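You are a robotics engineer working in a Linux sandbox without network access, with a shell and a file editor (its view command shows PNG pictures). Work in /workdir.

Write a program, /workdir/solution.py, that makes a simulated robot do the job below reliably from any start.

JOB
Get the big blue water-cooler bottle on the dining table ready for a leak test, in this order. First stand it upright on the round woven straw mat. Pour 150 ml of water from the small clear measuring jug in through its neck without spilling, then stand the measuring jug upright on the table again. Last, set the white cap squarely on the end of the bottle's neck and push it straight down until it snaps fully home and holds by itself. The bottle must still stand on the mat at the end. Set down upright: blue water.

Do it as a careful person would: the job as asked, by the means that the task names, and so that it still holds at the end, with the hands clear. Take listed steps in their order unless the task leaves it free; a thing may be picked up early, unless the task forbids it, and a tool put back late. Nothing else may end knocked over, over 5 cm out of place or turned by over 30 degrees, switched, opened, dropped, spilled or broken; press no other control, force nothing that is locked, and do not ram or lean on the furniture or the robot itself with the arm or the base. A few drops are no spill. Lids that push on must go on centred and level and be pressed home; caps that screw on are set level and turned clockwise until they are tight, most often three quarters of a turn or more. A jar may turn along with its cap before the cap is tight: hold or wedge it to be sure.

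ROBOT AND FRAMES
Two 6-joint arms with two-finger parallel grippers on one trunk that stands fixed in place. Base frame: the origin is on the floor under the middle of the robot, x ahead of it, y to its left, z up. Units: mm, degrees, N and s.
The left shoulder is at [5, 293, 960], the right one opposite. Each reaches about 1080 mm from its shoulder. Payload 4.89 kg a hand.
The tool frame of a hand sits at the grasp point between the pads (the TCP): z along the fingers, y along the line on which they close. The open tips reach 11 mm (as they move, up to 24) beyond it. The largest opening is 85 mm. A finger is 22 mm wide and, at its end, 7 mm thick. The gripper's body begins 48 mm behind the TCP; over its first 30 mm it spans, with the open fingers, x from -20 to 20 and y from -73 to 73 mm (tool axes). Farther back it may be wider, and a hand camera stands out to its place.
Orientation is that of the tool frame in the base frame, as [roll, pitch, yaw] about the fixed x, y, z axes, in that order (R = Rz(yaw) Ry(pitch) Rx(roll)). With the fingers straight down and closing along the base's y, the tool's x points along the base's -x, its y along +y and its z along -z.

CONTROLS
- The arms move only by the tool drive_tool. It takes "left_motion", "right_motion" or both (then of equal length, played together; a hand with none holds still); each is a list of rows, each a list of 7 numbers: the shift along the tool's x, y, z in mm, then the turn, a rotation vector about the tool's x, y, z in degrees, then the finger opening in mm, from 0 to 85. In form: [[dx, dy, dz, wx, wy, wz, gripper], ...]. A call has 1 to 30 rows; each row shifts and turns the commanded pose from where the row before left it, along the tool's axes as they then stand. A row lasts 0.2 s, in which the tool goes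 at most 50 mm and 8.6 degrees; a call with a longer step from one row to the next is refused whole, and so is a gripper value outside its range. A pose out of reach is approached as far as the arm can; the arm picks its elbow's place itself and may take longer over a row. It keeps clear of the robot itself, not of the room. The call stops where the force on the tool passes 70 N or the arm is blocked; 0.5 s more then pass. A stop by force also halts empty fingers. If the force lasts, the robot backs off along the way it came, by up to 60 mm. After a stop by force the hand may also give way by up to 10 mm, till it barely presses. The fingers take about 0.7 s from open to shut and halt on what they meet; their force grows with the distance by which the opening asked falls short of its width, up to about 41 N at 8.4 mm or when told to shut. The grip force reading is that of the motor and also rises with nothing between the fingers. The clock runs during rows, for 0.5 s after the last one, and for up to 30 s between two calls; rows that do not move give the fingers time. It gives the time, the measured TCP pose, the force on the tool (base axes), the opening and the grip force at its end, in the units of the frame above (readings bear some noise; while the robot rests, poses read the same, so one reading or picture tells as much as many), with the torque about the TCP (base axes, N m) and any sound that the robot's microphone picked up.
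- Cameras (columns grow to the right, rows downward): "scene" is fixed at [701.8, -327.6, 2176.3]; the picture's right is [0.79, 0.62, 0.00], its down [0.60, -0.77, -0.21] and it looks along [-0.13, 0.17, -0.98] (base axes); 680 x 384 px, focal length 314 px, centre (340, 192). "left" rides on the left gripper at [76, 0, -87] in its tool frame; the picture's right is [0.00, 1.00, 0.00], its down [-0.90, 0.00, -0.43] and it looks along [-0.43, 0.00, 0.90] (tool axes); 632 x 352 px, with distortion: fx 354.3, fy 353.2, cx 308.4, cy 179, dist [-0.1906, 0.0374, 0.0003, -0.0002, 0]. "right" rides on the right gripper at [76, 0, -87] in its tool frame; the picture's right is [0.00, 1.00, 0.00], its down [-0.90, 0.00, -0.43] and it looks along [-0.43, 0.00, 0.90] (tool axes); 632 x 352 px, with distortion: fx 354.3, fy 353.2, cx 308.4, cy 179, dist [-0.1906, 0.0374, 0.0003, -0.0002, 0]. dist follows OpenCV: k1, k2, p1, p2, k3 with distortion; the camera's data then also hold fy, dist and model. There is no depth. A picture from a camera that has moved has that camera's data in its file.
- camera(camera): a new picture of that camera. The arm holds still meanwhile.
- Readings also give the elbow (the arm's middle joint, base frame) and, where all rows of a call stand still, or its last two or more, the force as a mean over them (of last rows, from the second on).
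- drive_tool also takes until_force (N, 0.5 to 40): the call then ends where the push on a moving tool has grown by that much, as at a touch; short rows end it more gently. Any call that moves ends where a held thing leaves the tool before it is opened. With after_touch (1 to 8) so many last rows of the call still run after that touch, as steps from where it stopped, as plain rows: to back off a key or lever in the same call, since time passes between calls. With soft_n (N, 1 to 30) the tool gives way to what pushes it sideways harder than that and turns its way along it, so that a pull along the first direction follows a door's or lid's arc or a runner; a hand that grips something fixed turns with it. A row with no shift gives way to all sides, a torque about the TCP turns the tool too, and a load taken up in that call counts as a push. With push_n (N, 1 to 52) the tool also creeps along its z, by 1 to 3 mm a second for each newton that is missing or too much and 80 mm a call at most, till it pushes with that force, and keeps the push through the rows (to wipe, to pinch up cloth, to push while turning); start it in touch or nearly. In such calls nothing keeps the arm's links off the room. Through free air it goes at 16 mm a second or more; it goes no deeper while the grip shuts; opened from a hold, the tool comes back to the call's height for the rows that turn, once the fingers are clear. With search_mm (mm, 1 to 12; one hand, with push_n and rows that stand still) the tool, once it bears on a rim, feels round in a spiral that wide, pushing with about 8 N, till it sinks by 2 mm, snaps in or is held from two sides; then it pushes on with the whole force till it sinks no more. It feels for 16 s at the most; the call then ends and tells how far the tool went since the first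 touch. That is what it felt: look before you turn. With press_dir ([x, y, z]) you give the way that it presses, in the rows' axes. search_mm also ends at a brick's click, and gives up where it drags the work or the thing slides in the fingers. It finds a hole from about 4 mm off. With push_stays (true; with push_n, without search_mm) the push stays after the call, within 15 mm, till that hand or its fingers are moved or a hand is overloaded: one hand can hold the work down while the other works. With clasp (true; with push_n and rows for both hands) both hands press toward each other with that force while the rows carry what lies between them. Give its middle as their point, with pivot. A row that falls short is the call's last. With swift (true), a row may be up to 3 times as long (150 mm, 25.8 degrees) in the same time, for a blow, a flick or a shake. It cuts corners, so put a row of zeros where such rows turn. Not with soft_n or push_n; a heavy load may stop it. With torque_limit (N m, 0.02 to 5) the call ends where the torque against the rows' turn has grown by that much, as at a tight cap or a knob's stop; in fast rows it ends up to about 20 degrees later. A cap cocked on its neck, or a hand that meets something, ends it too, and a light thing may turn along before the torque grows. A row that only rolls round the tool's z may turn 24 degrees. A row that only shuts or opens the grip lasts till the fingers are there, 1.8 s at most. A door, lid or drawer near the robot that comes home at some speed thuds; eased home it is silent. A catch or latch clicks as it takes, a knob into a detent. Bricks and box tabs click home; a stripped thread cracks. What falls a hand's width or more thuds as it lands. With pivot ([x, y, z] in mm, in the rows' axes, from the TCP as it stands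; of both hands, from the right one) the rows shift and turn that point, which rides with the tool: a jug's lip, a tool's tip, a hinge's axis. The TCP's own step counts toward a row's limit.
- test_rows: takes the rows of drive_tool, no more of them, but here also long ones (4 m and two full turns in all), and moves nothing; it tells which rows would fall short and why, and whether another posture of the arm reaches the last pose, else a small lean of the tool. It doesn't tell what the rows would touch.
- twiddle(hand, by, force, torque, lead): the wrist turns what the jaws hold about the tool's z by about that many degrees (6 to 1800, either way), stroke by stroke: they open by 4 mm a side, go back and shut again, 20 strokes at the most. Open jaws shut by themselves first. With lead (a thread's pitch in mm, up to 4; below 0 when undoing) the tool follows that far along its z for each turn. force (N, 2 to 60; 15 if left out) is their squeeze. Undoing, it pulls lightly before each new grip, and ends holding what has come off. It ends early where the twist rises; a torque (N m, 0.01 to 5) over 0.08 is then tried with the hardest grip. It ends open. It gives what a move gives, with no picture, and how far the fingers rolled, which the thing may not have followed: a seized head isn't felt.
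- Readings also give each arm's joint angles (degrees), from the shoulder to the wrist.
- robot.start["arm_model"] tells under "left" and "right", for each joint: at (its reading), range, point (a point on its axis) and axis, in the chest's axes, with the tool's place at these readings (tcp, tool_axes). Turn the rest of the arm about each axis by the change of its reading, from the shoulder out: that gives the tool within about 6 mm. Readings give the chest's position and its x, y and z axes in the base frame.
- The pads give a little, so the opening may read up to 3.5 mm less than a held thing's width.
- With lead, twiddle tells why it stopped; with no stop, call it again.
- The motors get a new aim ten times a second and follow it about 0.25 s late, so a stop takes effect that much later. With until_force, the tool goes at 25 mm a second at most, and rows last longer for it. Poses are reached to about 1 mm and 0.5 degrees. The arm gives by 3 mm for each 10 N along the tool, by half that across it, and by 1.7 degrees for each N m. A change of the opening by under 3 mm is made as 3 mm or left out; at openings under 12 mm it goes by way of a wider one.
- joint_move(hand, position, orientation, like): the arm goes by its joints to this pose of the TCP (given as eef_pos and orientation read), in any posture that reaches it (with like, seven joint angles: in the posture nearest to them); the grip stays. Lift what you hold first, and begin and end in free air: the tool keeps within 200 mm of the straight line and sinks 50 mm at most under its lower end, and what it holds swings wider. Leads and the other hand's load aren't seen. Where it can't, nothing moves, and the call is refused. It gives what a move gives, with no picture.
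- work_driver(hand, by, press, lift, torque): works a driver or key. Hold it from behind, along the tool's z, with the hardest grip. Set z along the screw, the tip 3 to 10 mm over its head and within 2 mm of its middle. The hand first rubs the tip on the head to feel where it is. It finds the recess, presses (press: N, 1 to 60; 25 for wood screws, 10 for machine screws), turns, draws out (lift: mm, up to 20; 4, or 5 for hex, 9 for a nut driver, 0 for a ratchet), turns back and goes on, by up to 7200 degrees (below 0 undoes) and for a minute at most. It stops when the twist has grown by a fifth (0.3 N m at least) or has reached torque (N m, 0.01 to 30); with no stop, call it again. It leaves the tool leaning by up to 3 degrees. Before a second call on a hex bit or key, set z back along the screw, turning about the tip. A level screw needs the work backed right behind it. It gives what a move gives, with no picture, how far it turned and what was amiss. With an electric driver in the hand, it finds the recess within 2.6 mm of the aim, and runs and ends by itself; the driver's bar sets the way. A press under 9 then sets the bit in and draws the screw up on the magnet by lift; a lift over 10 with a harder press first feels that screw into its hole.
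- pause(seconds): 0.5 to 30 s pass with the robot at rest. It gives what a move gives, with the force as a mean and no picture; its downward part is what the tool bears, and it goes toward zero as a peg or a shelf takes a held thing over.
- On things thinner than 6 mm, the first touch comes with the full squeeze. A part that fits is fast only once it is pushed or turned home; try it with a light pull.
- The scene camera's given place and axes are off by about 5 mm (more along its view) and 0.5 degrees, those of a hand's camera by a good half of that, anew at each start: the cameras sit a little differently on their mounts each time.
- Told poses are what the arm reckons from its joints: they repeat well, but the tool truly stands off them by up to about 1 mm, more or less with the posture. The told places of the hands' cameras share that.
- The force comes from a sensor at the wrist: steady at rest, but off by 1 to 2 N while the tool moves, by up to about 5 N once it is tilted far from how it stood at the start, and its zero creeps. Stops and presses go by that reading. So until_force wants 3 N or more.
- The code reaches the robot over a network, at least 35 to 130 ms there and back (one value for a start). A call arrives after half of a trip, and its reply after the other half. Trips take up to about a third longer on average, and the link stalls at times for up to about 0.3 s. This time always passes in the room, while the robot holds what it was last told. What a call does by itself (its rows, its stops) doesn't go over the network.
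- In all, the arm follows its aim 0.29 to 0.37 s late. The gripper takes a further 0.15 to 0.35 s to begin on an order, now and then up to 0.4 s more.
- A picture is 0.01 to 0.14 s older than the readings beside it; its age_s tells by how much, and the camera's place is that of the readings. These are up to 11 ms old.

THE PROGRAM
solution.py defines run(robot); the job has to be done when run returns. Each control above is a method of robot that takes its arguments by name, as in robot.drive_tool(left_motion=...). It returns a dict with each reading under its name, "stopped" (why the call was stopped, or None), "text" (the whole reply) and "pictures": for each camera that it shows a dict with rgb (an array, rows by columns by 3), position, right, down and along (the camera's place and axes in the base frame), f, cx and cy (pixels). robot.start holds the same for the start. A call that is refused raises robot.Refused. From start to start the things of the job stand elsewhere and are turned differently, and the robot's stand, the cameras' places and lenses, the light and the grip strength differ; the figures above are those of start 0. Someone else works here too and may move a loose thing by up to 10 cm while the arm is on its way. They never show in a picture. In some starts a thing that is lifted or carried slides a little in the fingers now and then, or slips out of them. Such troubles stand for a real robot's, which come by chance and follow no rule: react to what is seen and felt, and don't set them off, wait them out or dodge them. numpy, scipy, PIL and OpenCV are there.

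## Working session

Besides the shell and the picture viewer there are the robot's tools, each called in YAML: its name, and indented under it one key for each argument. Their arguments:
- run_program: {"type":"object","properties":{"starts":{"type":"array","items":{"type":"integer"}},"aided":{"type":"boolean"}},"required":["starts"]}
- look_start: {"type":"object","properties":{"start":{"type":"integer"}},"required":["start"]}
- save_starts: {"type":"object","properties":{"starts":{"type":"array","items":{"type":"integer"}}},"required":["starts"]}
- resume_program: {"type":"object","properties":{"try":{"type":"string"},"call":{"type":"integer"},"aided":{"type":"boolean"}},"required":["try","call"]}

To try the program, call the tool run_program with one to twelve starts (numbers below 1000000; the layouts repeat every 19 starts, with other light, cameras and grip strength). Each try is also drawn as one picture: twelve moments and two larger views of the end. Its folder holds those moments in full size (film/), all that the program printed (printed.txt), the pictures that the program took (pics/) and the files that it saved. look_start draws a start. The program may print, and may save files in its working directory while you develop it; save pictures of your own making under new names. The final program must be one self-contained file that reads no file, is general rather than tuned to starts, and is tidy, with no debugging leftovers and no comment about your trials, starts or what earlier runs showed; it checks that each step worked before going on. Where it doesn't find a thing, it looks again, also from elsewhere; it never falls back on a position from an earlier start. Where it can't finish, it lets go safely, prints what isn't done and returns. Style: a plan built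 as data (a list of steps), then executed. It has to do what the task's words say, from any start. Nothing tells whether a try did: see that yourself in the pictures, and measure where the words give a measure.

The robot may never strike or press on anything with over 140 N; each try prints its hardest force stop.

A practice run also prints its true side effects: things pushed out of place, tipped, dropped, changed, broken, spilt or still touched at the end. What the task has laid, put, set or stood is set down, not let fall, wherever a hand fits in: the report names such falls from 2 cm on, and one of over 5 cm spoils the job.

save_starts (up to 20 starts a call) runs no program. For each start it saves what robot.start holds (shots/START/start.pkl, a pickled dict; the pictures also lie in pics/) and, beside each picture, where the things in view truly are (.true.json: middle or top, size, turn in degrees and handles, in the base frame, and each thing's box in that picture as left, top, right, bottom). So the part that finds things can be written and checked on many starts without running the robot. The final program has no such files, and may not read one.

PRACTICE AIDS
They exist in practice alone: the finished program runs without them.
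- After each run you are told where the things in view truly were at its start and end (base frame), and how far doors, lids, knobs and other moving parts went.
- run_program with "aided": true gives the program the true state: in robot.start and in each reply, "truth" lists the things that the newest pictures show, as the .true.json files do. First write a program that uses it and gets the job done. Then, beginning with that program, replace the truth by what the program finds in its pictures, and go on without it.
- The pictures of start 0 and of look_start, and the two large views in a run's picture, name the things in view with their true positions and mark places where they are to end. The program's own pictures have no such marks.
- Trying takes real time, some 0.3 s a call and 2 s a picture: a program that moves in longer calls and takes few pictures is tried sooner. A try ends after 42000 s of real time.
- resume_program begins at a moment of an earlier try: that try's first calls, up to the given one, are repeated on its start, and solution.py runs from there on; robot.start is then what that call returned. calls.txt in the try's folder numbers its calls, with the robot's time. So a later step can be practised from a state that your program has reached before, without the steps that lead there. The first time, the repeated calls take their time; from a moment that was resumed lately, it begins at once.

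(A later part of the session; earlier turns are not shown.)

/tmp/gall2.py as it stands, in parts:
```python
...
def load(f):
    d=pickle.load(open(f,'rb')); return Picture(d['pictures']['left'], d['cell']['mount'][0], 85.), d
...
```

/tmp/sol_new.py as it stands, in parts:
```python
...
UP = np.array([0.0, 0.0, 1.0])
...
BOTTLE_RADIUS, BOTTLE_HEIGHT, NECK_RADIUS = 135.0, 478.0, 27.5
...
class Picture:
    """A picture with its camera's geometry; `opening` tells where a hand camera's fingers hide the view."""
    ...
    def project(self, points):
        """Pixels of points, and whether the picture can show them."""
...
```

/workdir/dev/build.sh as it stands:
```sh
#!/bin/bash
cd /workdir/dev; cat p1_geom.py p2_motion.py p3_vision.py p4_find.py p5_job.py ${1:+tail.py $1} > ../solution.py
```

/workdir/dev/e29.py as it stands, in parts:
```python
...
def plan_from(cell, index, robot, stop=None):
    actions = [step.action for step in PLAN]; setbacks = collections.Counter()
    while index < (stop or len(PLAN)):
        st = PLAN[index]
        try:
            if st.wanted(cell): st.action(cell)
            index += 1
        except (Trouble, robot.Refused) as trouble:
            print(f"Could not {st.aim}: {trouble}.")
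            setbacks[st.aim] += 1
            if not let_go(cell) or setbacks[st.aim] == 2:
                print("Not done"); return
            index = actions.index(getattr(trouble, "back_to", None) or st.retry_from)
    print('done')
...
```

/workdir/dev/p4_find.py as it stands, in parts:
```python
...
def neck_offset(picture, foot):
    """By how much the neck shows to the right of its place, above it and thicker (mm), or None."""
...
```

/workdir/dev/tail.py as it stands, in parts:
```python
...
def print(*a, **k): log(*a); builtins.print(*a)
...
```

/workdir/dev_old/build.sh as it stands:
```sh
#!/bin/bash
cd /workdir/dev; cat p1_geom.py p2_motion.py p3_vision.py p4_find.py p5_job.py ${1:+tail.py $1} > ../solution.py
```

```bash
cd /workdir/runs/074_start1049; cat log.txt | cut -c1-170; cd ../../dev; sed -i 's/setbacks\[st.aim\] == 2/setbacks[st.aim] == ATTEMPTS/' e29.py; ./build.sh e29.py
```

```text
      fallen 1 199.4 [840.7 199.7 755. ] [-0. -0. -1.] truth ([841.0, 201.0, 771.0], 180, -33.0)
      fallen 2 202.8 [839.8 200.2 755. ] [-0. -0. -1.] truth ([841.0, 201.0, 771.0], 180, -33.0)
      fallen 4 223.0 [842.2 195.9 755. ] [-0. -0. -1.] truth ([841.0, 201.0, 771.0], 180, -33.0)
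       242.5 ["stopped in row 14 (right hand): the force on the tool changed by as much as was asked; the commanded pose now lies on the row's line, as far along as the t
      put 246.1 [590. -90. 755.] [ 0. -0. -1.]
      fallen 5 260.7 [592.4 -84.7 755. ] [-0. -0. -1.] truth None
       289.5 ["stopped in row 14 (left hand): the force on the tool changed by as much as was asked; the commanded pose now lies on the row's line, as far along as the to
      put 292.7 [740. 570. 755.] [-0.5  0.9  0. ]
      motion (12, 14, 3) (array([-6.4, -8.3,  0. ]), array([0. , 0. , 0.8])) cpu 0.13
      follow 6 301.4 [733.6 561.7 755. ] [-0.5  0.9  0. ] truth ([733.0, 565.0, 786.0], 90, -150.0)
take_cap call 110 t 311.3 wall 205 {'bottle': [-1.3, -0.7], 'mat': [-0.3, -1.6], 'jug': [-1.2, -1.0]}
       313.2 ['heard: thud', 'stopped in row 7 (left hand): the held thing left the tool; the commanded pose is now the measured one']
Could not bring the cap to the neck: the left arm was stopped: stopped in row 7 (left hand): the held thing left the tool; the commanded pose is now the measured one.
      fallen 7 318.6 None truth None
      fallen 8 324.6 [593.9 500.6 755. ] [-0.1 -1.  -0. ] truth None
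      fallen 9 329.4 [581.1 499.9 755. ] [-0. -0. -1.] truth None
      fallen 10 332.1 [581.3 500.2 755. ] [-0. -0. -1.] truth None
      fallen 11 336.2 [580.5 499.9 755. ] [-0. -0. -1.] truth None
       357.8 ["stopped in row 14 (left hand): the force on the tool changed by as much as was asked; the commanded pose now lies on the row's line, as far along as the to
      put 361.2 [740. 570. 755.] [-0.5  0.9  0. ]
      motion (12, 14, 3) (array([ 2.8, -2. ,  0. ]), array([ 0. ,  0. , -2.3])) cpu 0.14
      follow 12 369.8 [742.8 568.  755. ] [-0.5  0.9  0. ] truth ([743.0, 571.0, 786.0], 90, -151.0)
take_cap call 139 t 379.1 wall 323 {'bottle': [-1.3, -0.7], 'mat': [-0.3, -1.6], 'jug': [-1.2, -1.0]}
       382.6 ['heard: thud', 'stopped in row 14 (left hand): the held thing left the tool; the commanded pose is now the measured one']
Could not bring the cap to the neck: the left arm was stopped: stopped in row 14 (left hand): the held thing left the tool; the commanded pose is now the measured one.
Not done
```

resume_program:
  try: "069_start1049"
  call: 81
  aided: true

```text
start 1049: the program crashed; ended at 364 s after 55 calls; force stops 0; side effects: none; picture: runs/075_start1049/film.png
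truly, at the start (base frame, mm): five-gallon water jug middle [544.0, -150.0, 994.0], turned 172.0 degrees; woven place mat middle [575.0, 194.0, 757.0], turned -23.0 degrees; measuring jug middle [487.0, 460.0, 818.0], turned -137.0 degrees; dining table top [650.0, 50.0, 755.0], turned 90.0 degrees
truly, at the end (base frame, mm): five-gallon water jug middle [573.0, 203.0, 998.0], turned 173.0 degrees; woven place mat middle [575.0, 194.0, 757.0], turned -23.0 degrees; measuring jug middle [490.0, 460.0, 818.0], turned -141.0 degrees; dining table top [650.0, 50.0, 755.0], turned 90.0 degrees; water jug cap middle [573.0, 203.0, 1224.0], turned 7.0 degrees
done
experiment only
```

```bash
cd /workdir/runs; tail -12 075_start1049/log.txt | cut -c1-200; for r in 06[589]_*; do n=${r#*start}; echo -n "$((n%19)):$(grep -m1 '^make_room' $r/log.txt | awk '{print $3}') "; done; cd ../dev; echo 1 > dry.txt; echo 0 > skip.txt; cat e26.py; ./build.sh e26.py
```

```text
    push 6 t 347.5 [ 577.7  201.5 1233.2] [ 179.2  -54.2 -104.5] F [-0.9  2.6  2.7] M [-14.  30. -15.] w 61.6 25.3
seat_cap call 120 t 351.7 wall 291 {'bottle': [-1.3, -0.7], 'mat': [-0.3, -1.6], 'cap': [246.4, 116.0], 'jug': [-1.2, -1.0]}
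    cap ([572.0, 203.0, 1294.0], 1, [1277.0, 1310.0]) neck [ 571.7  203.3 1237. ]
      motion (9, 14, 9) (array([ 0.4, -0.1,  0.8]), array([0.7, 1.7, 0. ])) cpu 0.11
       359.1 ["stopped in row 6 (left hand): the force on the tool changed by as much as was asked; the commanded pose now lies on the row's line, as far along as the tool got"]
       361.0 ['heard: snap']
    push 32 t 361.0 [ 570.7  204.  1263.6] [-179.5    0.2 -105.2] F [ 0.9  3.  31. ] M [-5.  5.  5.] w 0.0 15.4
press_cap call 126 t 363.9 wall 315 {'bottle': [-1.3, 0.3], 'mat': [-0.3, -1.6], 'cap': [245.4, 116.0], 'jug': [-1.2, -1.0]}
      motion (9, 14, 9) (array([ 0.4, -0.2, -1.3]), array([0.1, 0.3, 0. ])) cpu 0.1
check_result call 127 t 363.9 wall 315 {'bottle': [-1.3, 0.3], 'mat': [-0.3, -1.6], 'cap': [245.4, 116.0], 'jug': [-1.2, -1.0]}
    cap ([573.0, 203.0, 1224.0], 0, [1208.0, 1240.0]) neck [ 571.7  203.3 1237. ]
done
5:27 7:12 10:12 4:25 14:25 15:12 16:25 17:26 18:25 0:12 1:26 2:12 7:12 10:12 5:27 3:25 4:25 5:27 6:13 8:25 9:12 11:12 12:12 13:26 16:25 0:12 5:28 import os
DRY = bool(int(open('/workdir/dev/dry.txt').read()))
class Logged:
    def __init__(s, f, g=None): s.f = f; s.g = g or f; s.__name__ = f.__name__
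    def __eq__(s, o): return o is s.f or o is s
    def __call__(s, cell):
        g = lambda c: s.g(c); g.__name__ = s.__name__
        step(cell, g); report2(cell, s.f)
def report2(cell, f):
    if f is true_camera: log('    mount', cell.left.mount * [1, 1, 1, 10, 10, 10])
    if f is gauge_water: log('    volume', round(cell.volume, 1), 'top view', round(volume_under(cell.water[2] - TABLE), 1))
    if f in (seat_cap, check_result):
        t = thing(cell.robot.truth, ' cap'); log('    cap', t and (t['centre'], t['tilt'], t['foot_top_z']), 'neck', cell.neck)
def dry_pour(cell):
    arm = cell.left
    cell.rest = cell.volume
_Cell = Cell
class Cell(_Cell):
    def __init__(s, robot): _Cell.__init__(s, robot); robot.cell = s
_push = Arm.push_down
def push_logged(s, force, *a, **k):
    _push(s, force, *a, **k); show(s, f'push {force}')
Arm.push_down = push_logged
_fm = find_motion
def find_motion(picture, tint, outline, pivot, axes, reach):
    t = time.process_time(); m = _fm(picture, tint, outline, pivot, axes, reach)
    log('      motion', reach, None if m is None else (apply(m, pivot) - pivot, Rotation.from_matrix(m[:3, :3]).as_rotvec(degrees=True)), 'cpu', round(time.process_time() - t, 2)); return m
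PLAN = [p._replace(action=Logged(p.action, dry_pour if DRY and p.action is pour else None)) for p in PLAN]
SKIP = bool(int(open('/workdir/dev/skip.txt').read()))
_tried = []
def first_skipped(p):
    if p.action == press_cap: return p._replace(wanted=lambda cell: _tried.append(1) or not cell.snapped)
    if p.action in (take_cap, bring_cap, seat_cap): return p._replace(wanted=lambda cell: bool(_tried))
    return p
if SKIP: PLAN = [first_skipped(p) for p in PLAN]
_fs = find_slide
def find_slide(picture, frame):
    s = _fs(picture, frame); t = thing(SPY[0].truth, 'measuring')
    log('      slide', s, 'true', t and round(frame[2, 3] + 63 - t['centre'][2])); return s
SPY = []
_run = run
def run(robot): SPY.append(Spy(robot)); _run(SPY[0]); raise SystemExit('experiment only')
```

View /workdir/runs/075_start1049/film.png

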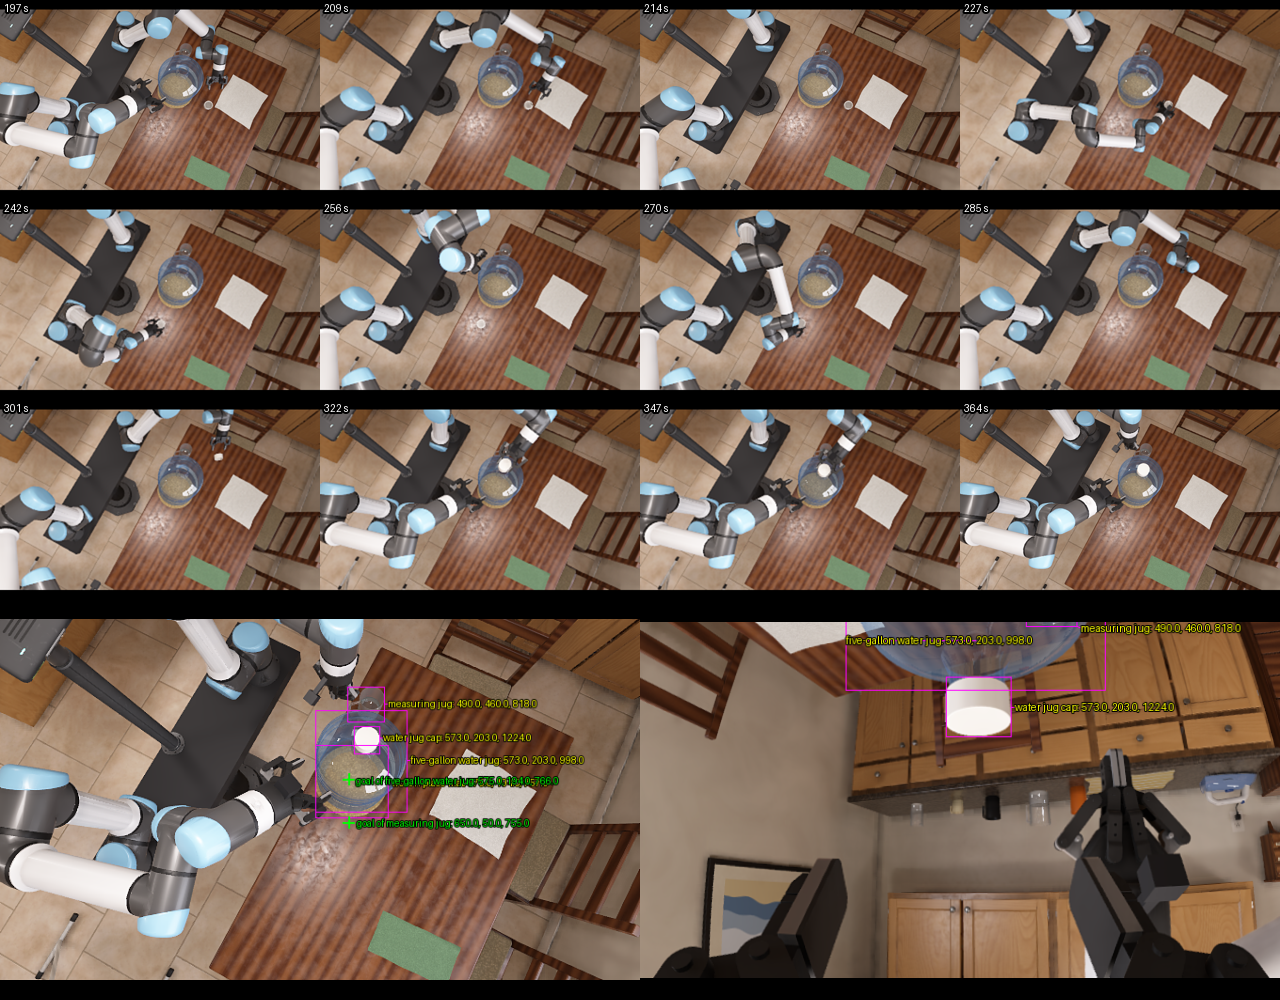

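run_program:
  starts: [1065,1067,1068,1069,1070,1072,1073,1077,1078,1080,1081,1082]
  aided: true

```text
start 1065: the program crashed; ended at 260 s after 108 calls; force stops 0; side effects: none; picture: runs/076_start1065/film.png
truly, at the start (base frame, mm): five-gallon water jug middle [624.0, -378.0, 994.0], turned -91.0 degrees; woven place mat middle [543.0, 124.0, 757.0], turned 121.0 degrees; measuring jug middle [713.0, 481.0, 818.0], turned 114.0 degrees; dining table top [650.0, 0.0, 755.0], turned 90.0 degrees
truly, at the end (base frame, mm): five-gallon water jug middle [546.0, 123.0, 998.0], turned -92.0 degrees; woven place mat middle [543.0, 124.0, 757.0], turned 121.0 degrees; measuring jug middle [718.0, 483.0, 818.0], turned 114.0 degrees; dining table top [650.0, 0.0, 755.0], turned 90.0 degrees; water jug cap middle [546.0, 123.0, 1224.0], turned 93.0 degrees
Could not stand the bottle on the mat: the bottle does not hang in the fingers.
About 154 ml have been poured.
The bottle stands on the mat, filled and capped.
experiment only

start 1067: the program crashed; ended at 245 s after 97 calls; force stops 0; side effects: none; picture: runs/076_start1067/film.png
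truly, at the start (base frame, mm): five-gallon water jug middle [664.0, -179.0, 994.0], turned -104.0 degrees; woven place mat middle [641.0, 235.0, 757.0], turned 76.0 degrees; measuring jug middle [535.0, 507.0, 818.0], turned -118.0 degrees; dining table top [650.0, 50.0, 755.0], turned 90.0 degrees
truly, at the end (base frame, mm): five-gallon water jug middle [644.0, 227.0, 998.0], turned -103.0 degrees; woven place mat middle [641.0, 235.0, 757.0], turned 76.0 degrees; measuring jug middle [537.0, 507.0, 818.0], turned -122.0 degrees; dining table top [650.0, 50.0, 755.0], turned 90.0 degrees; water jug cap middle [644.0, 227.0, 1224.0], turned 91.0 degrees
About 149 ml have been poured.
The bottle stands on the mat, filled and capped.
experiment only

start 1068: the program crashed; ended at 219 s after 92 calls; force stops 0; side effects: none; picture: runs/076_start1068/film.png
truly, at the start (base frame, mm): five-gallon water jug middle [544.0, -150.0, 994.0], turned 172.0 degrees; woven place mat middle [575.0, 194.0, 757.0], turned -23.0 degrees; measuring jug middle [487.0, 459.0, 818.0], turned -137.0 degrees; dining table top [650.0, 50.0, 755.0], turned 90.0 degrees
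truly, at the end (base frame, mm): five-gallon water jug middle [573.0, 194.0, 998.0], turned 172.0 degrees; woven place mat middle [575.0, 194.0, 757.0], turned -23.0 degrees; measuring jug middle [492.0, 455.0, 818.0], turned -137.0 degrees; dining table top [650.0, 50.0, 755.0], turned 90.0 degrees; water jug cap middle [573.0, 194.0, 1224.0], turned 73.0 degrees
About 150 ml have been poured.
The bottle stands on the mat, filled and capped.
experiment only

start 1069: the program crashed; ended at 327 s after 132 calls; force stops 0; side effects: none; picture: runs/076_start1069/film.png
truly, at the start (base frame, mm): five-gallon water jug middle [657.0, -197.0, 994.0], turned -18.0 degrees; woven place mat middle [559.0, 181.0, 757.0], turned -142.0 degrees; measuring jug middle [735.0, 410.0, 818.0], turned -5.0 degrees; dining table top [650.0, 50.0, 755.0], turned 90.0 degrees
truly, at the end (base frame, mm): five-gallon water jug middle [563.0, 185.0, 998.0], turned -18.0 degrees; woven place mat middle [559.0, 181.0, 757.0], turned -142.0 degrees; measuring jug middle [739.0, 420.0, 818.0], turned -15.0 degrees; dining table top [650.0, 50.0, 755.0], turned 90.0 degrees; water jug cap middle [563.0, 185.0, 1224.0], turned -48.0 degrees
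Could not take the jug: the left arm was stopped: stopped in row 8 (left hand): the held thing left the tool; the commanded pose is now the measured one.
About 146 ml have been poured.
Could not set the cap on the neck: the neck is not where it was measured.
About 144 ml have been poured.
The bottle stands on the mat, filled and capped.
experiment only

start 1070: the program crashed; ended at 209 s after 83 calls; force stops 0; side effects: none; picture: runs/076_start1070/film.png
truly, at the start (base frame, mm): five-gallon water jug middle [568.0, -312.0, 994.0], turned 95.0 degrees; woven place mat middle [766.0, 38.0, 757.0], turned -27.0 degrees; measuring jug middle [535.0, 363.0, 818.0], turned 128.0 degrees; dining table top [650.0, 100.0, 755.0], turned 90.0 degrees
truly, at the end (base frame, mm): five-gallon water jug middle [759.0, 39.0, 998.0], turned 95.0 degrees; woven place mat middle [766.0, 38.0, 757.0], turned -27.0 degrees; measuring jug middle [536.0, 364.0, 818.0], turned 139.0 degrees; water jug cap middle [759.0, 39.0, 1224.0], turned 91.0 degrees
About 154 ml have been poured.
The bottle stands on the mat, filled and capped.
experiment only

start 1072: the program crashed; ended at 240 s after 93 calls; force stops 0; side effects: none; picture: runs/076_start1072/film.png
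truly, at the start (base frame, mm): five-gallon water jug middle [701.0, -328.0, 994.0], turned 4.0 degrees; woven place mat middle [572.0, 167.0, 757.0], turned 36.0 degrees; measuring jug middle [474.0, 538.0, 818.0], turned 99.0 degrees; dining table top [650.0, 0.0, 755.0], turned 90.0 degrees
truly, at the end (base frame, mm): five-gallon water jug middle [568.0, 168.0, 998.0], turned 4.0 degrees; woven place mat middle [572.0, 167.0, 757.0], turned 36.0 degrees; measuring jug middle [480.0, 540.0, 818.0], turned 98.0 degrees; dining table top [650.0, 0.0, 755.0], turned 90.0 degrees; water jug cap middle [568.0, 168.0, 1224.0], turned 73.0 degrees
About 150 ml have been poured.
The bottle stands on the mat, filled and capped.
experiment only

start 1073: the program crashed; ended at 196 s after 79 calls; force stops 0; side effects: none; picture: runs/076_start1073/film.png
truly, at the start (base frame, mm): five-gallon water jug middle [640.0, -276.0, 994.0], turned 51.0 degrees; woven place mat middle [566.0, 123.0, 757.0], turned 10.0 degrees; measuring jug middle [577.0, 513.0, 818.0], turned -82.0 degrees; dining table top [650.0, 100.0, 755.0], turned 90.0 degrees
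truly, at the end (base frame, mm): five-gallon water jug middle [567.0, 125.0, 998.0], turned 51.0 degrees; woven place mat middle [566.0, 123.0, 757.0], turned 10.0 degrees; measuring jug middle [579.0, 512.0, 818.0], turned -85.0 degrees; water jug cap middle [567.0, 125.0, 1224.0], turned 91.0 degrees
About 148 ml have been poured.
The bottle stands on the mat, filled and capped.
experiment only

start 1077: the program crashed; ended at 254 s after 101 calls; force stops 0; side effects: none; picture: runs/076_start1077/film.png
truly, at the start (base frame, mm): five-gallon water jug middle [678.0, -230.0, 994.0], turned -154.0 degrees; woven place mat middle [542.0, 144.0, 757.0], turned -24.0 degrees; measuring jug middle [774.0, 430.0, 818.0], turned -167.0 degrees; dining table top [650.0, 50.0, 755.0], turned 90.0 degrees
truly, at the end (base frame, mm): five-gallon water jug middle [540.0, 136.0, 998.0], turned -153.0 degrees; woven place mat middle [542.0, 144.0, 757.0], turned -24.0 degrees; measuring jug middle [774.0, 430.0, 818.0], turned -174.0 degrees; dining table top [650.0, 50.0, 755.0], turned 90.0 degrees; water jug cap middle [540.0, 136.0, 1224.0], turned 118.0 degrees
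About 151 ml have been poured.
The bottle stands on the mat, filled and capped.
experiment only

start 1078: the program crashed; ended at 296 s after 119 calls; force stops 0; side effects: none; picture: runs/076_start1078/film.png
truly, at the start (base frame, mm): five-gallon water jug middle [581.0, -278.0, 994.0], turned 119.0 degrees; woven place mat middle [553.0, 145.0, 757.0], turned 112.0 degrees; measuring jug middle [788.0, 480.0, 818.0], turned 166.0 degrees; dining table top [650.0, 50.0, 755.0], turned 90.0 degrees
truly, at the end (base frame, mm): five-gallon water jug middle [550.0, 146.0, 998.0], turned 120.0 degrees; woven place mat middle [553.0, 145.0, 757.0], turned 112.0 degrees; measuring jug middle [788.0, 479.0, 818.0], turned 160.0 degrees; dining table top [650.0, 50.0, 755.0], turned 90.0 degrees; water jug cap middle [550.0, 146.0, 1224.0], turned 54.0 degrees
Could not make room for the bottle: the left arm was stopped: stopped in row 7 (left hand): the held thing left the tool; the commanded pose is now the measured one.
About 149 ml have been poured.
The bottle stands on the mat, filled and capped.
experiment only

start 1080: the program crashed; ended at 231 s after 93 calls; force stops 0; side effects: none; picture: runs/076_start1080/film.png
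truly, at the start (base frame, mm): five-gallon water jug middle [658.0, -212.0, 994.0], turned 131.0 degrees; woven place mat middle [589.0, 256.0, 757.0], turned -115.0 degrees; measuring jug middle [853.0, 455.0, 818.0], turned 39.0 degrees; dining table top [700.0, 50.0, 755.0], turned 90.0 degrees
truly, at the end (base frame, mm): five-gallon water jug middle [581.0, 256.0, 998.0], turned 132.0 degrees; woven place mat middle [589.0, 256.0, 757.0], turned -115.0 degrees; measuring jug middle [852.0, 455.0, 818.0], turned 42.0 degrees; dining table top [700.0, 50.0, 755.0], turned 90.0 degrees; water jug cap middle [581.0, 256.0, 1224.0], turned 55.0 degrees
About 150 ml have been poured.
The bottle stands on the mat, filled and capped.
experiment only

start 1081: the program crashed; ended at 234 s after 95 calls; force stops 0; side effects: none; picture: runs/076_start1081/film.png
truly, at the start (base frame, mm): five-gallon water jug middle [598.0, -221.0, 994.0], turned -41.0 degrees; woven place mat middle [544.0, 194.0, 757.0], turned 154.0 degrees; measuring jug middle [593.0, 479.0, 818.0], turned -14.0 degrees; dining table top [650.0, 50.0, 755.0], turned 90.0 degrees
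truly, at the end (base frame, mm): five-gallon water jug middle [547.0, 187.0, 998.0], turned -41.0 degrees; woven place mat middle [544.0, 194.0, 757.0], turned 154.0 degrees; measuring jug middle [589.0, 476.0, 818.0], turned -9.0 degrees; dining table top [650.0, 50.0, 755.0], turned 90.0 degrees; water jug cap middle [547.0, 187.0, 1224.0], turned 105.0 degrees
About 152 ml have been poured.
The bottle stands on the mat, filled and capped.
experiment only

start 1082: the program crashed; ended at 245 s after 101 calls; force stops 0; side effects: none; picture: runs/076_start1082/film.png
truly, at the start (base frame, mm): five-gallon water jug middle [640.0, -108.0, 994.0], turned 9.0 degrees; woven place mat middle [596.0, 287.0, 757.0], turned 13.0 degrees; measuring jug middle [568.0, 529.0, 818.0], turned -34.0 degrees; dining table top [700.0, 50.0, 755.0], turned 90.0 degrees
truly, at the end (base frame, mm): five-gallon water jug middle [596.0, 284.0, 998.0], turned 9.0 degrees; woven place mat middle [596.0, 287.0, 757.0], turned 13.0 degrees; measuring jug middle [569.0, 529.0, 818.0], turned -37.0 degrees; dining table top [700.0, 50.0, 755.0], turned 90.0 degrees; water jug cap middle [596.0, 284.0, 1224.0], turned 77.0 degrees
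About 150 ml have been poured.
The bottle stands on the mat, filled and capped.
experiment only
```

```bash
cd /workdir/runs; grep -v "motion\|stopped in row 1[0-9] .*force on" 076_start1069/log.txt | cut -c1-170 | sed -n 5,48p; echo; sed -n 1,16p 076_start1065/log.txt | cut -c1-220; ls 076_start1069 | grep "^v.*\(seat\|neck\)" | tr '\n' ' '; sed -n '/^def neck_offset/,/^def [a-m]/p' ../dev/p4_find.py
```

```text
place_bottle call 41 t 113.2 wall 200 {'bottle': [1.0, -4.8], 'mat': [1.6, -1.5], 'jug': [-1.6, 0.4]}
gauge_neck call 46 t 126.8 wall 219 {'bottle': [-1.1, -0.7], 'mat': [1.6, -1.5], 'jug': [-1.6, 0.4]}
watch_neck call 48 t 132.5 wall 227 {'bottle': [-1.1, -0.7], 'mat': [1.6, -1.5], 'jug': [-1.6, 0.4]}
gauge_water call 52 t 143.1 wall 244 {'bottle': [-1.1, -0.7], 'mat': [1.6, -1.5], 'cap': [-1.0, 2.0], 'jug': [-1.7, 0.3]}
    volume 232.7 top view 230.3
       156.9 ['stopped in row 8 (left hand): the held thing left the tool; the commanded pose is now the measured one']
Could not take the jug: the left arm was stopped: stopped in row 8 (left hand): the held thing left the tool; the commanded pose is now the measured one.
gauge_water call 64 t 170.3 wall 334 {'bottle': [-1.1, -0.7], 'mat': [1.6, -1.5], 'cap': [-1.0, 2.0], 'jug': [-3.2, -0.9]}
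    volume 225.8 top view 222.5
      slide -1.0 true -1
take_jug call 70 t 185.1 wall 369 {'bottle': [-1.1, -0.7], 'mat': [1.6, -1.5], 'cap': [-1.0, 2.0]}
      slide -1.0 true -1
bring_jug call 75 t 195.2 wall 543 {'bottle': [-1.1, -0.7], 'mat': [1.6, -1.5]}
    slip [ 0.  -1.  13.1] [-0.  0.  0.]
pour call 75 t 195.2 wall 543 {'bottle': [-1.1, -0.7], 'mat': [1.6, -1.5]}
put_jug call 81 t 211.6 wall 785 {'bottle': [-1.1, -0.7], 'mat': [1.6, -1.5], 'jug': [69.8, 271.1]}
About 146 ml have been poured.
check_amount call 85 t 219.8 wall 798 {'bottle': [-1.1, -0.7], 'mat': [1.6, -1.5], 'cap': [-1.0, 2.0], 'jug': [-3.1, 0.1]}
take_cap call 91 t 232.6 wall 820 {'bottle': [-1.1, -0.7], 'mat': [1.6, -1.5], 'jug': [-3.1, 0.1]}
bring_cap call 92 t 237.3 wall 830 {'bottle': [-1.1, -0.7], 'mat': [1.6, -1.5], 'jug': [-3.1, 0.1]}
Could not set the cap on the neck: the neck is not where it was measured.
       246.5 ["stopped in row 9 (left hand): the force on the tool changed by as much as was asked; the commanded pose now lies on the row's line, as far along as the too
       247.6 ["stopped in row 3 (left hand): the force on the tool changed by as much as was asked; the commanded pose now lies on the row's line, as far along as the too
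gauge_neck call 104 t 266.3 wall 877 {'bottle': [-1.2, -0.3], 'mat': [1.6, -1.5], 'jug': [-3.1, 0.1]}
watch_neck call 106 t 271.9 wall 885 {'bottle': [-1.2, -0.3], 'mat': [1.6, -1.5], 'jug': [-3.1, 0.1]}
About 144 ml have been poured.
check_amount call 110 t 282.8 wall 900 {'bottle': [-1.2, -0.3], 'mat': [1.6, -1.5], 'cap': [-1.3, 0.8], 'jug': [-1.9, 0.7]}
take_cap call 116 t 295.4 wall 919 {'bottle': [-1.2, -0.3], 'mat': [1.6, -1.5], 'jug': [-1.9, 0.7]}
bring_cap call 117 t 300.1 wall 928 {'bottle': [-1.2, -0.3], 'mat': [1.6, -1.5], 'jug': [-1.9, 0.7]}
       304.4 ["stopped in row 3 (left hand): the force on the tool changed by as much as was asked; the commanded pose now lies on the row's line, as far along as the too
       305.5 ["stopped in row 3 (left hand): the force on the tool changed by as much as was asked; the commanded pose now lies on the row's line, as far along as the too
       312.1 ['the left tool went since the first touch: [-0.2, -1.8, -27.5]', 'stopped in row 2 (left hand): it sank and bears again, or is held from two sides; the comm
    push 6 t 312.1 [ 562.9  186.4 1239.8] [-179.5  -44.2  -75.2] F [2.6 3.4 0.3] M [-34.  16. -30.] w 60.8 22.7
seat_cap call 125 t 315.4 wall 966 {'bottle': [-1.2, -0.3], 'mat': [1.6, -1.5], 'cap': [267.6, 325.2], 'jug': [-1.9, 0.7]}
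    cap ([561.0, 182.0, 1292.0], 0, [1276.0, 1308.0]) neck [ 561.8  184.7 1237. ]
       322.3 ["stopped in row 5 (left hand): the force on the tool changed by as much as was asked; the commanded pose now lies on the row's line, as far along as the too
       324.2 ['heard: snap']
    push 32 t 324.2 [ 561.1  184.6 1263.1] [-178.9    0.1 -105. ] F [ 1.5  0.9 30.7] M [-7. -7.  1.] w 0.0 13.0
press_cap call 131 t 327.0 wall 987 {'bottle': [-1.2, -0.3], 'mat': [1.6, -1.5], 'cap': [265.6, 322.2], 'jug': [-1.9, 0.7]}
check_result call 132 t 327.0 wall 987 {'bottle': [-1.2, -0.3], 'mat': [1.6, -1.5], 'cap': [265.6, 322.2], 'jug': [-1.9, 0.7]}
    cap ([563.0, 185.0, 1224.0], 0, [1208.0, 1240.0]) neck [ 561.8  184.7 1237. ]
The bottle stands on the mat, filled and capped.

find_things call 1 t 0.0 wall 3 {'bottle': [8.9, 11.5], 'mat': [11.8, 11.5], 'jug': [11.0, 10.8]}
true_camera call 8 t 21.3 wall 35 {'bottle': [8.9, 11.5], 'mat': [11.8, 11.5], 'cap': [1.7, 0.8], 'jug': [11.0, 10.8]}
    mount [-0.2 -1.1  0.3 -0.3  0.2  1.2]
       61.2 ["stopped in row 14 (left hand): the force on the tool changed by as much as was asked; the commanded pose now lies on the row's line, as far along as the tool got"]
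make_room call 26 t 64.7 wall 107 {'bottle': [8.9, 11.5], 'mat': [4.6, -2.1], 'cap': [-50.0, 90.0], 'jug': [2.4, 0.6]}
       89.1 ["stopped in row 5 (right hand): the force on the tool changed by as much as was asked; the commanded pose now lies on the row's line, as far along as the tool got"]
Could not stand the bottle on the mat: the bottle does not hang in the fingers.
       91.8 ["stopped in row 3 (right hand): the force on the tool changed by as much as was asked; the commanded pose now lies on the row's line, as far along as the tool got"]
       133.1 ["stopped in row 11 (right hand): the force on the tool changed by as much as was asked; the commanded pose now lies on the row's line, as far along as the tool got"]
place_bottle call 53 t 136.8 wall 307 {'bottle': [-1.0, 1.3], 'mat': [1.1, 2.0], 'jug': [2.4, 0.6]}
gauge_neck call 58 t 149.0 wall 327 {'bottle': [1.8, 1.3], 'mat': [1.1, 2.0], 'jug': [2.4, 0.6]}
watch_neck call 60 t 154.8 wall 337 {'bottle': [1.8, 1.3], 'mat': [1.1, 2.0], 'jug': [2.4, 0.6]}
gauge_water call 64 t 165.1 wall 356 {'bottle': [1.8, 1.3], 'mat': [1.1, 2.0], 'cap': [1.0, 0.0], 'jug': [2.4, 0.6]}
    volume 229.4 top view 233.6
      slide -3.0 true 1
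take_jug call 70 t 178.9 wall 383 {'bottle': [1.8, 1.3], 'mat': [1.1, 2.0], 'cap': [1.0, 0.0]}
v14_left_gauge_neck.pkl v15_left_gauge_neck.pkl v16_right_watch_neck.pkl v30_right_seat_cap.pkl v31_left_gauge_neck.pkl v32_left_gauge_neck.pkl v33_right_watch_neck.pkl v37_right_seat_cap.pkl v38_left_seat_cap.pkl def neck_offset(picture, foot):
    """By how much the neck shows to the right of its place, above it and thicker (mm), or None."""
    rim = ring(foot + UP * BOTTLE_HEIGHT, NECK_RADIUS, 48)
    far = (rim[:, 0] - foot) @ unit((foot - picture.eye) * [1, 1, 0]) > 10
    outline = np.concatenate([neck_outline(foot, picture.eye), rim[far]])
    shifts = np.array(list(itertools.product(range(-14, 15), repeat=2)), float)
    across = np.array([picture.axes[0], UP])
    score = support(picture, outline + (shifts @ across)[:, None, None], "blue", 0.25)
    offset, share = fit([(picture, "blue", lambda p: swollen(outline, p[2]) + p[:2] @ across)],
                        [*shifts[score.argmax()], 0], np.array([5, 5, 2]), (4, 3, 2))
    return offset if share > 0.7 else None


def true_mount(pictures, caps):
    """The camera's offset on its mount that makes its views of the cap agree, and what misfit is left."""
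    rims = []
    for picture, cap in zip(pictures, caps):
        top, _ = fit([(picture, "pale", lambda p: ring(p, CAP_RADIUS, 96))], cap + UP * CAP_HEIGHT, 20)
        rims.append(ring(top, CAP_RADIUS, 24)[:, 0] - picture.eye)
    seen = [rim @ picture.axes.T for rim, picture in zip(rims, pictures)]

    def misses(p):
        result = [p[:3] / 12, p[3:6] / 1.2, [(p[8] - CAP_RADIUS) / 0.6]]
        for picture, rays in zip(pictures, seen):
            picture.remount(p[:6])
            rays = rays @ picture.axes
            rim = picture.eye + rays * (TABLE + CAP_HEIGHT - picture.eye[2]) / rays[:, 2:]
            result.append(np.linalg.norm(rim[:, :2] - p[6:8], axis=1) - p[8])
        return np.concatenate(result)

    result = optimize.least_squares(misses, [0, 0, 0, 0, 0, 0, *caps[-1][:2], CAP_RADIUS])
    return result.x, np.abs(result.fun[7:]).max()


def jug_outline(frame, eye):
```

```bash
cd /workdir/runs/076_start1069; (cd ../../dev; cat p1_geom.py p2_motion.py p3_vision.py p4_find.py p5_job.py > /tmp/sol_new.py); cat > /tmp/d77.py <<'EOF'
import sys,pickle,glob; sys.path.insert(0,'/tmp')
from sol_new import *
np.set_printoptions(precision=1,suppress=True)
ims=[]
for f in ('v16_right_watch_neck','v30_right_seat_cap','v37_right_seat_cap'):
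    v=pickle.load(open(f+'.pkl','rb')); p=Picture(v['pictures']['right'],v['cell']['mount'][1],85.); b=v['cell']['place']['bottle']
    print(f,neck_offset(p,b),[t['centre'] for t in v['truth'] if 'gallon' in t['name']])
    uv,_=p.project((b+UP*BOTTLE_HEIGHT)[None]); u,w=uv[0].astype(int)
    ims.append(cv2.resize(v['pictures']['right']['rgb'][w-80:w+100,u-90:u+90,::-1].copy(),(420,420)))
cv2.imwrite('/tmp/d72.png',np.hstack(ims))
n=0;bad=[]
for f in sorted(glob.glob('/workdir/runs/0[67][5689]_*/v*_right_seat_cap.pkl')+glob.glob('/workdir/runs/0[67][5689]_*/v*_right_bring_jug.pkl')):
    v=pickle.load(open(f,'rb')); p=Picture(v['pictures']['right'],v['cell']['mount'][1],85.); o=neck_offset(p,v['cell']['place']['bottle']); n+=1
    if o is None or np.abs(o[:2]).max()>1.0: print(f[14:],o)
print(n)
EOF
python3 /tmp/d77.py
```

```text
v16_right_watch_neck [-1.4  6.3 -0.2] [[563.0, 185.0, 998.0]]
v30_right_seat_cap [ -0.  -13.1  -0.1] [[563.0, 185.0, 998.0]]
v37_right_seat_cap [ 0.1 -0.  -0.2] [[563.0, 185.0, 998.0]]
065_start1033/v19_right_bring_jug.pkl [-6.1  0.1  0.1]
076_start1069/v30_right_seat_cap.pkl [ -0.  -13.1  -0.1]
119
```

View /tmp/d72.png

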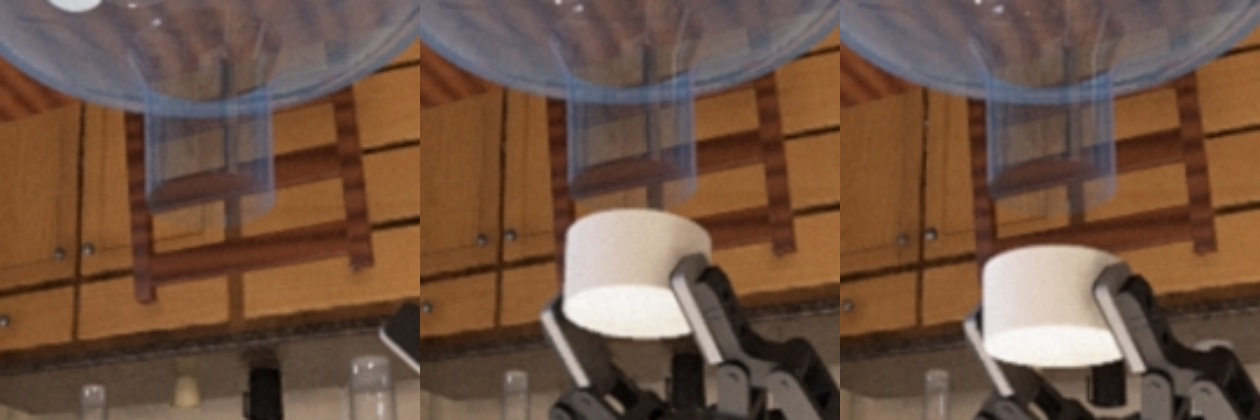

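```bash
cd /workdir/dev; ./build.sh; cp ../solution.py solution_r077.py; cd ..; python3 -m py_compile solution.py; wc -l solution.py; awk 'length>120' solution.py; grep -n "open(\|pickle\|truth\|TODO\|debug\|import " solution.py; python3 -m pyflakes solution.py 2>&1 | head; sed -n 1,52p solution.py; sed -n '/^def bare_spots/,/^def free_place/p;/^def seek_cap/,/^def cap_held_at/p;/^def put_cap/,/^def sight_cap/p' solution.py
```

```text
1760 solution.py
6:import collections
7:import itertools
8:import math
10:import cv2
11:import numpy as np
12:from scipy import ndimage, optimize
13:from scipy.spatial.transform import Rotation
python3.13: No module named pyflakes
"""Get a water-cooler bottle ready for a leak test: stand it on the mat, pour 150 ml in, press its cap on.

The right hand carries the bottle and then watches its neck; the left hand handles the jug and the cap.
Things are found by fitting their outlines to the pictures. PLAN, at the end, lists the steps.
"""
import collections
import itertools
import math

import cv2
import numpy as np
from scipy import ndimage, optimize
from scipy.spatial.transform import Rotation

UP = np.array([0.0, 0.0, 1.0])
HANDS = ("left", "right")

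# What is asked, and the sizes of the things (mm).
POUR_ML = 150.0
TABLE = 755.0
TABLE_MIDDLE, TABLE_REACH = (780.0, 80.0), (400.0, 680.0)
MAT_RADIUS, MAT_HEIGHT = 140.0, 4.0
BOTTLE_RADIUS, BOTTLE_HEIGHT, NECK_RADIUS = 135.0, 478.0, 27.5
BOTTLE_PROFILE = [(129, 0), (133, 20), (133, 316), (131, 333), (127, 349), (119, 363), (106, 375), (89, 380)]
JUG_HEIGHT, JUG_FLOOR, BASE_RADIUS, RIM_RADIUS, BORE_RADIUS, BORE_TAPER = 125.0, 4.0, 40.0, 44.7, 38.5, 0.036
BAR_RADIUS, BAR_HEIGHT = 5.3, 109.0
CAP_RADIUS, CAP_BORE, CAP_HEIGHT = 31.0, 27.5, 32.0


# ---------------------------------------------------------------- geometry

def unit(v):
    v = np.asarray(v, float)
    return v / np.linalg.norm(v, axis=-1, keepdims=True)


def heading(deg):
    a = np.radians(deg)
    return np.stack([np.cos(a), np.sin(a), np.zeros_like(a)], -1)


def bearing(v):
    return math.degrees(math.atan2(v[1], v[0]))


def wrap(deg):
    return (deg + 180.0) % 360.0 - 180.0


def at(xy, z):
    return np.array([xy[0], xy[1], z], float)

def bare_spots(cell, picture, name, size):
    """Spots of bare table top with room for a thing of this radius, the nearest to its place first."""
    places = spots(TABLE_MIDDLE, TABLE_REACH, 30, TABLE)
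    vacated = [any(gap(spot, foot) < BOTTLE_RADIUS - size for foot in cell.vacated) for spot in places]
    places = places[bare_wood(picture, places, size) | vacated]
    others = cell.posts(**{name: None}) + [(cell.place["mat"], MAT_RADIUS + 50, np.inf)]
    places = places[room_around(places + UP * size, size, others) >= 0]
    return sorted(places, key=lambda spot: gap(spot, cell.place[name]))


def free_place(cell, name, size):
def seek_cap(cell):
    """Find the cap that has left the fingers (on the neck, below the hand or anywhere), and see how it lies."""
    def views():
        return views_of(cell.place["cap"] + UP * CAP_HEIGHT, 0, (90, 70, 55), 215)

    over_neck = cell.lookout is not None and gap(cell.left.tool[:3, 3], cell.neck) < BOTTLE_RADIUS
    if cell.cap_axis is None and over_neck and cap_is_on(cell):
        raise Trouble("it has slid down over the neck", press_cap)
    if cell.cap_axis is None and not cell.see(cell.left.view(), "cap"):
        cell.survey("cap")
    cell.home_in(cell.right if cell.left.best(views(), cell.posts()) is None else cell.left, "cap", views)


def hand_for_cap(cell):
    """The left hand; or the right one, with a spot that both reach, to fetch the cap from behind the bottle."""
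    def can_take(arm, foot, axis, least):
        posts = cell.posts(cap=None)
        return any(arm.rate(path, posts, 40.0, **AT_CAP) > least for path, _ in cap_grasps(foot, axis, 180))

    for arm in (cell.right, cell.left):
        if can_take(cell.left, cell.place["cap"], cell.cap_axis, 0.36):
            return cell.left, cell.cap_home
        arm.park(cell.posts())
    cell.table_view = cell.scene()
    for spot in bare_spots(cell, cell.table_view, "cap", 65):
        if all(can_take(arm, spot, axis, 0.6) for arm in cell.arms for axis in (UP, -UP)):
            return cell.right, spot
    raise Trouble("there is no place for the cap that both hands reach")


def by_closed_end(arm):
    return arm.grip[2, 2] < 0


def take_cap(cell):
    """Get the cap into the left hand by its closed end; till that can be done, take it and lay it down anew."""
    if cell.fallen("cap"):
        seek_cap(cell)
    for _ in range(4):
        arm, spot = hand_for_cap(cell)
        path = cell.reach_for(arm, "cap", lambda: cap_grasps(cell.place["cap"], cell.cap_axis, 180), cell.see_cap)
        arm.feel_along(path[:2])
        across, ahead = arm.tool[:3, 1:3].T
        frame = cap_frame(cell.place["cap"], unit(cell.cap_axis - across * (cell.cap_axis @ across)), ahead)
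        if spot is not None:
            cell.place["cap"] = spot
        arm.grasp("cap", frame)
        arm.shift(UP * 90, 150)
        arm.check_hold()
        if arm is cell.left and by_closed_end(arm):
            return
        put_cap(cell)
    raise Trouble("the cap cannot be taken by its closed end")


def cap_held_at(cell, foot, yaw):
def put_cap(cell):
    """Stand the cap at its place; the left hand lays it on its side if it holds it by its open end."""
    arm = cell.left if cell.left.holds == "cap" else cell.right
    upright = by_closed_end(arm)
    stands = [cap_frame(cell.place["cap"], UP if upright else -UP, heading(yaw)) for yaw in range(-105, 106, 15)]
    frames = stands if upright or arm is cell.right else [turning_place(cell)]
    path = arm.best([(way_down(arm, frame), 0) for frame in frames], cell.posts(), **AT_CAP)
    if path is None:
        raise Trouble("the cap's place is out of reach")
    frame = path[1] @ arm.grip
    arm.travel(path[0], cell.posts())
    arm.check_hold()
    arm.set_down(frame[2, 3])
    cell.note_cap((at(apply(frame, UP * CAP_HEIGHT / 2), TABLE), frame[:3, 2]))
    if upright and arm is cell.left:
        cell.cap_home = None
    arm.release(65)


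def bring_cap(cell):
    """Hold the cap level above the neck, best so that the fingers do not hide it from the camera beside."""
    arm, choices = cell.left, []
    for yaw in range(-105, 46, 15):
        tool = cap_held_at(cell, cell.neck, yaw)
        choices.append((np.array([moved(tool, UP * 40), moved(tool, -UP * CAP_DEPTH)]), max(0, yaw + 30) / 100))
    path = arm.best(choices, cell.posts(bottle=cell.place["bottle"] - UP * 60), load=NO_LOAD, opening=2 * CAP_RADIUS)
    if path is None:
        raise Trouble("the neck is out of reach with the cap")
    arm.travel(path[0], cell.posts())
    arm.check_hold()


def sight_cap(cell):
```

run_program:
  starts: [1100,1101,1102,1103,1104,1105,1106,1107,1108,1109]
  aided: false

```text
start 1100: the program ran to its end; ended at 243 s after 95 calls; force stops 0; side effects: none; picture: runs/077_start1100/film.png
truly, at the start (base frame, mm): five-gallon water jug middle [598.0, -221.0, 994.0], turned -41.0 degrees; woven place mat middle [544.0, 194.0, 757.0], turned 154.0 degrees; measuring jug middle [593.0, 479.0, 818.0], turned -14.0 degrees; dining table top [650.0, 50.0, 755.0], turned 90.0 degrees
truly, at the end (base frame, mm): five-gallon water jug middle [545.0, 199.0, 998.0], turned -41.0 degrees; woven place mat middle [544.0, 194.0, 757.0], turned 154.0 degrees; measuring jug middle [594.0, 475.0, 818.0], turned -14.0 degrees; dining table top [650.0, 50.0, 755.0], turned 90.0 degrees; water jug cap middle [545.0, 199.0, 1224.0], turned 104.0 degrees
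About 149 ml have been poured.
The bottle stands on the mat, filled and capped.

start 1101: the program ran to its end; ended at 243 s after 96 calls; force stops 0; side effects: none; picture: runs/077_start1101/film.png
truly, at the start (base frame, mm): five-gallon water jug middle [640.0, -108.0, 994.0], turned 9.0 degrees; woven place mat middle [596.0, 287.0, 757.0], turned 13.0 degrees; measuring jug middle [568.0, 529.0, 818.0], turned -34.0 degrees; dining table top [700.0, 50.0, 755.0], turned 90.0 degrees
truly, at the end (base frame, mm): five-gallon water jug middle [598.0, 281.0, 998.0], turned 9.0 degrees; woven place mat middle [596.0, 287.0, 757.0], turned 13.0 degrees; measuring jug middle [571.0, 529.0, 818.0], turned -38.0 degrees; dining table top [700.0, 50.0, 755.0], turned 90.0 degrees; water jug cap middle [598.0, 281.0, 1224.0], turned 75.0 degrees
About 147 ml have been poured.
The bottle stands on the mat, filled and capped.

start 1102: the program ran to its end; ended at 214 s after 84 calls; force stops 0; side effects: none; picture: runs/077_start1102/film.png
truly, at the start (base frame, mm): five-gallon water jug middle [666.0, -368.0, 994.0], turned -11.0 degrees; woven place mat middle [595.0, 107.0, 757.0], turned -166.0 degrees; measuring jug middle [739.0, 501.0, 818.0], turned 59.0 degrees; dining table top [650.0, 50.0, 755.0], turned 90.0 degrees
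truly, at the end (base frame, mm): five-gallon water jug middle [598.0, 113.0, 998.0], turned -11.0 degrees; woven place mat middle [595.0, 107.0, 757.0], turned -166.0 degrees; measuring jug middle [743.0, 503.0, 818.0], turned 61.0 degrees; dining table top [650.0, 50.0, 755.0], turned 90.0 degrees; water jug cap middle [598.0, 113.0, 1224.0], turned 91.0 degrees
About 153 ml have been poured.
The bottle stands on the mat, filled and capped.

start 1103: the program ran to its end; ended at 244 s after 96 calls; force stops 0; side effects: none; picture: runs/077_start1103/film.png
truly, at the start (base frame, mm): five-gallon water jug middle [624.0, -378.0, 994.0], turned -91.0 degrees; woven place mat middle [543.0, 124.0, 757.0], turned 121.0 degrees; measuring jug middle [713.0, 481.0, 818.0], turned 114.0 degrees; dining table top [650.0, 0.0, 755.0], turned 90.0 degrees
truly, at the end (base frame, mm): five-gallon water jug middle [545.0, 125.0, 998.0], turned -91.0 degrees; woven place mat middle [543.0, 124.0, 757.0], turned 120.0 degrees; measuring jug middle [717.0, 479.0, 818.0], turned 115.0 degrees; dining table top [650.0, 0.0, 755.0], turned 90.0 degrees; water jug cap middle [545.0, 125.0, 1224.0], turned 90.0 degrees
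About 158 ml have been poured.
The bottle stands on the mat, filled and capped.

start 1104: the program ran to its end; ended at 204 s after 83 calls; force stops 0; side effects: none; picture: runs/077_start1104/film.png
truly, at the start (base frame, mm): five-gallon water jug middle [555.0, -233.0, 994.0], turned 92.0 degrees; woven place mat middle [541.0, 72.0, 757.0], turned -36.0 degrees; measuring jug middle [522.0, 363.0, 818.0], turned 49.0 degrees; dining table top [650.0, 100.0, 755.0], turned 90.0 degrees
truly, at the end (base frame, mm): five-gallon water jug middle [545.0, 69.0, 998.0], turned 92.0 degrees; woven place mat middle [541.0, 72.0, 757.0], turned -36.0 degrees; measuring jug middle [525.0, 360.0, 818.0], turned 50.0 degrees; dining table top [650.0, 100.0, 755.0], turned 90.0 degrees; water jug cap middle [545.0, 69.0, 1224.0], turned 76.0 degrees
About 154 ml have been poured.
The bottle stands on the mat, filled and capped.

start 1105: the simulator could not run this start; take another

start 1106: the simulator could not run this start; take another

start 1107: the program ran to its end; ended at 258 s after 98 calls; force stops 0; side effects: none; picture: runs/077_start1107/film.png
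truly, at the start (base frame, mm): five-gallon water jug middle [657.0, -197.0, 994.0], turned -18.0 degrees; woven place mat middle [559.0, 181.0, 757.0], turned -142.0 degrees; measuring jug middle [735.0, 410.0, 818.0], turned -5.0 degrees; dining table top [650.0, 50.0, 755.0], turned 90.0 degrees
truly, at the end (base frame, mm): five-gallon water jug middle [560.0, 178.0, 998.0], turned -18.0 degrees; woven place mat middle [559.0, 181.0, 757.0], turned -142.0 degrees; measuring jug middle [736.0, 414.0, 818.0], turned -8.0 degrees; dining table top [650.0, 50.0, 755.0], turned 90.0 degrees; water jug cap middle [560.0, 178.0, 1224.0], turned -45.0 degrees
Could not check the amount poured: the water in the jug cannot be seen from two sides.
About 145 ml have been poured.
The bottle stands on the mat, filled and capped.

start 1108: the program ran to its end; ended at 211 s after 83 calls; force stops 0; side effects: none; picture: runs/077_start1108/film.png
truly, at the start (base frame, mm): five-gallon water jug middle [568.0, -312.0, 994.0], turned 94.0 degrees; woven place mat middle [766.0, 38.0, 757.0], turned -27.0 degrees; measuring jug middle [535.0, 363.0, 818.0], turned 128.0 degrees; dining table top [650.0, 100.0, 755.0], turned 90.0 degrees
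truly, at the end (base frame, mm): five-gallon water jug middle [771.0, 36.0, 998.0], turned 95.0 degrees; woven place mat middle [766.0, 38.0, 757.0], turned -27.0 degrees; measuring jug middle [538.0, 362.0, 818.0], turned 133.0 degrees; water jug cap middle [771.0, 36.0, 1224.0], turned 90.0 degrees
About 142 ml have been poured.
The bottle stands on the mat, filled and capped.

start 1109: the program ran to its end; ended at 212 s after 84 calls; force stops 0; side effects: none; picture: runs/077_start1109/film.png
truly, at the start (base frame, mm): five-gallon water jug middle [736.0, -382.0, 994.0], turned -92.0 degrees; woven place mat middle [552.0, 26.0, 757.0], turned 155.0 degrees; measuring jug middle [499.0, 394.0, 818.0], turned -127.0 degrees; dining table top [650.0, 50.0, 755.0], turned 90.0 degrees
truly, at the end (base frame, mm): five-gallon water jug middle [556.0, 26.0, 998.0], turned -93.0 degrees; woven place mat middle [552.0, 26.0, 757.0], turned 155.0 degrees; measuring jug middle [501.0, 393.0, 818.0], turned -131.0 degrees; water jug cap middle [556.0, 26.0, 1224.0], turned 77.0 degrees
About 150 ml have been poured.
The bottle stands on the mat, filled and capped.
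```

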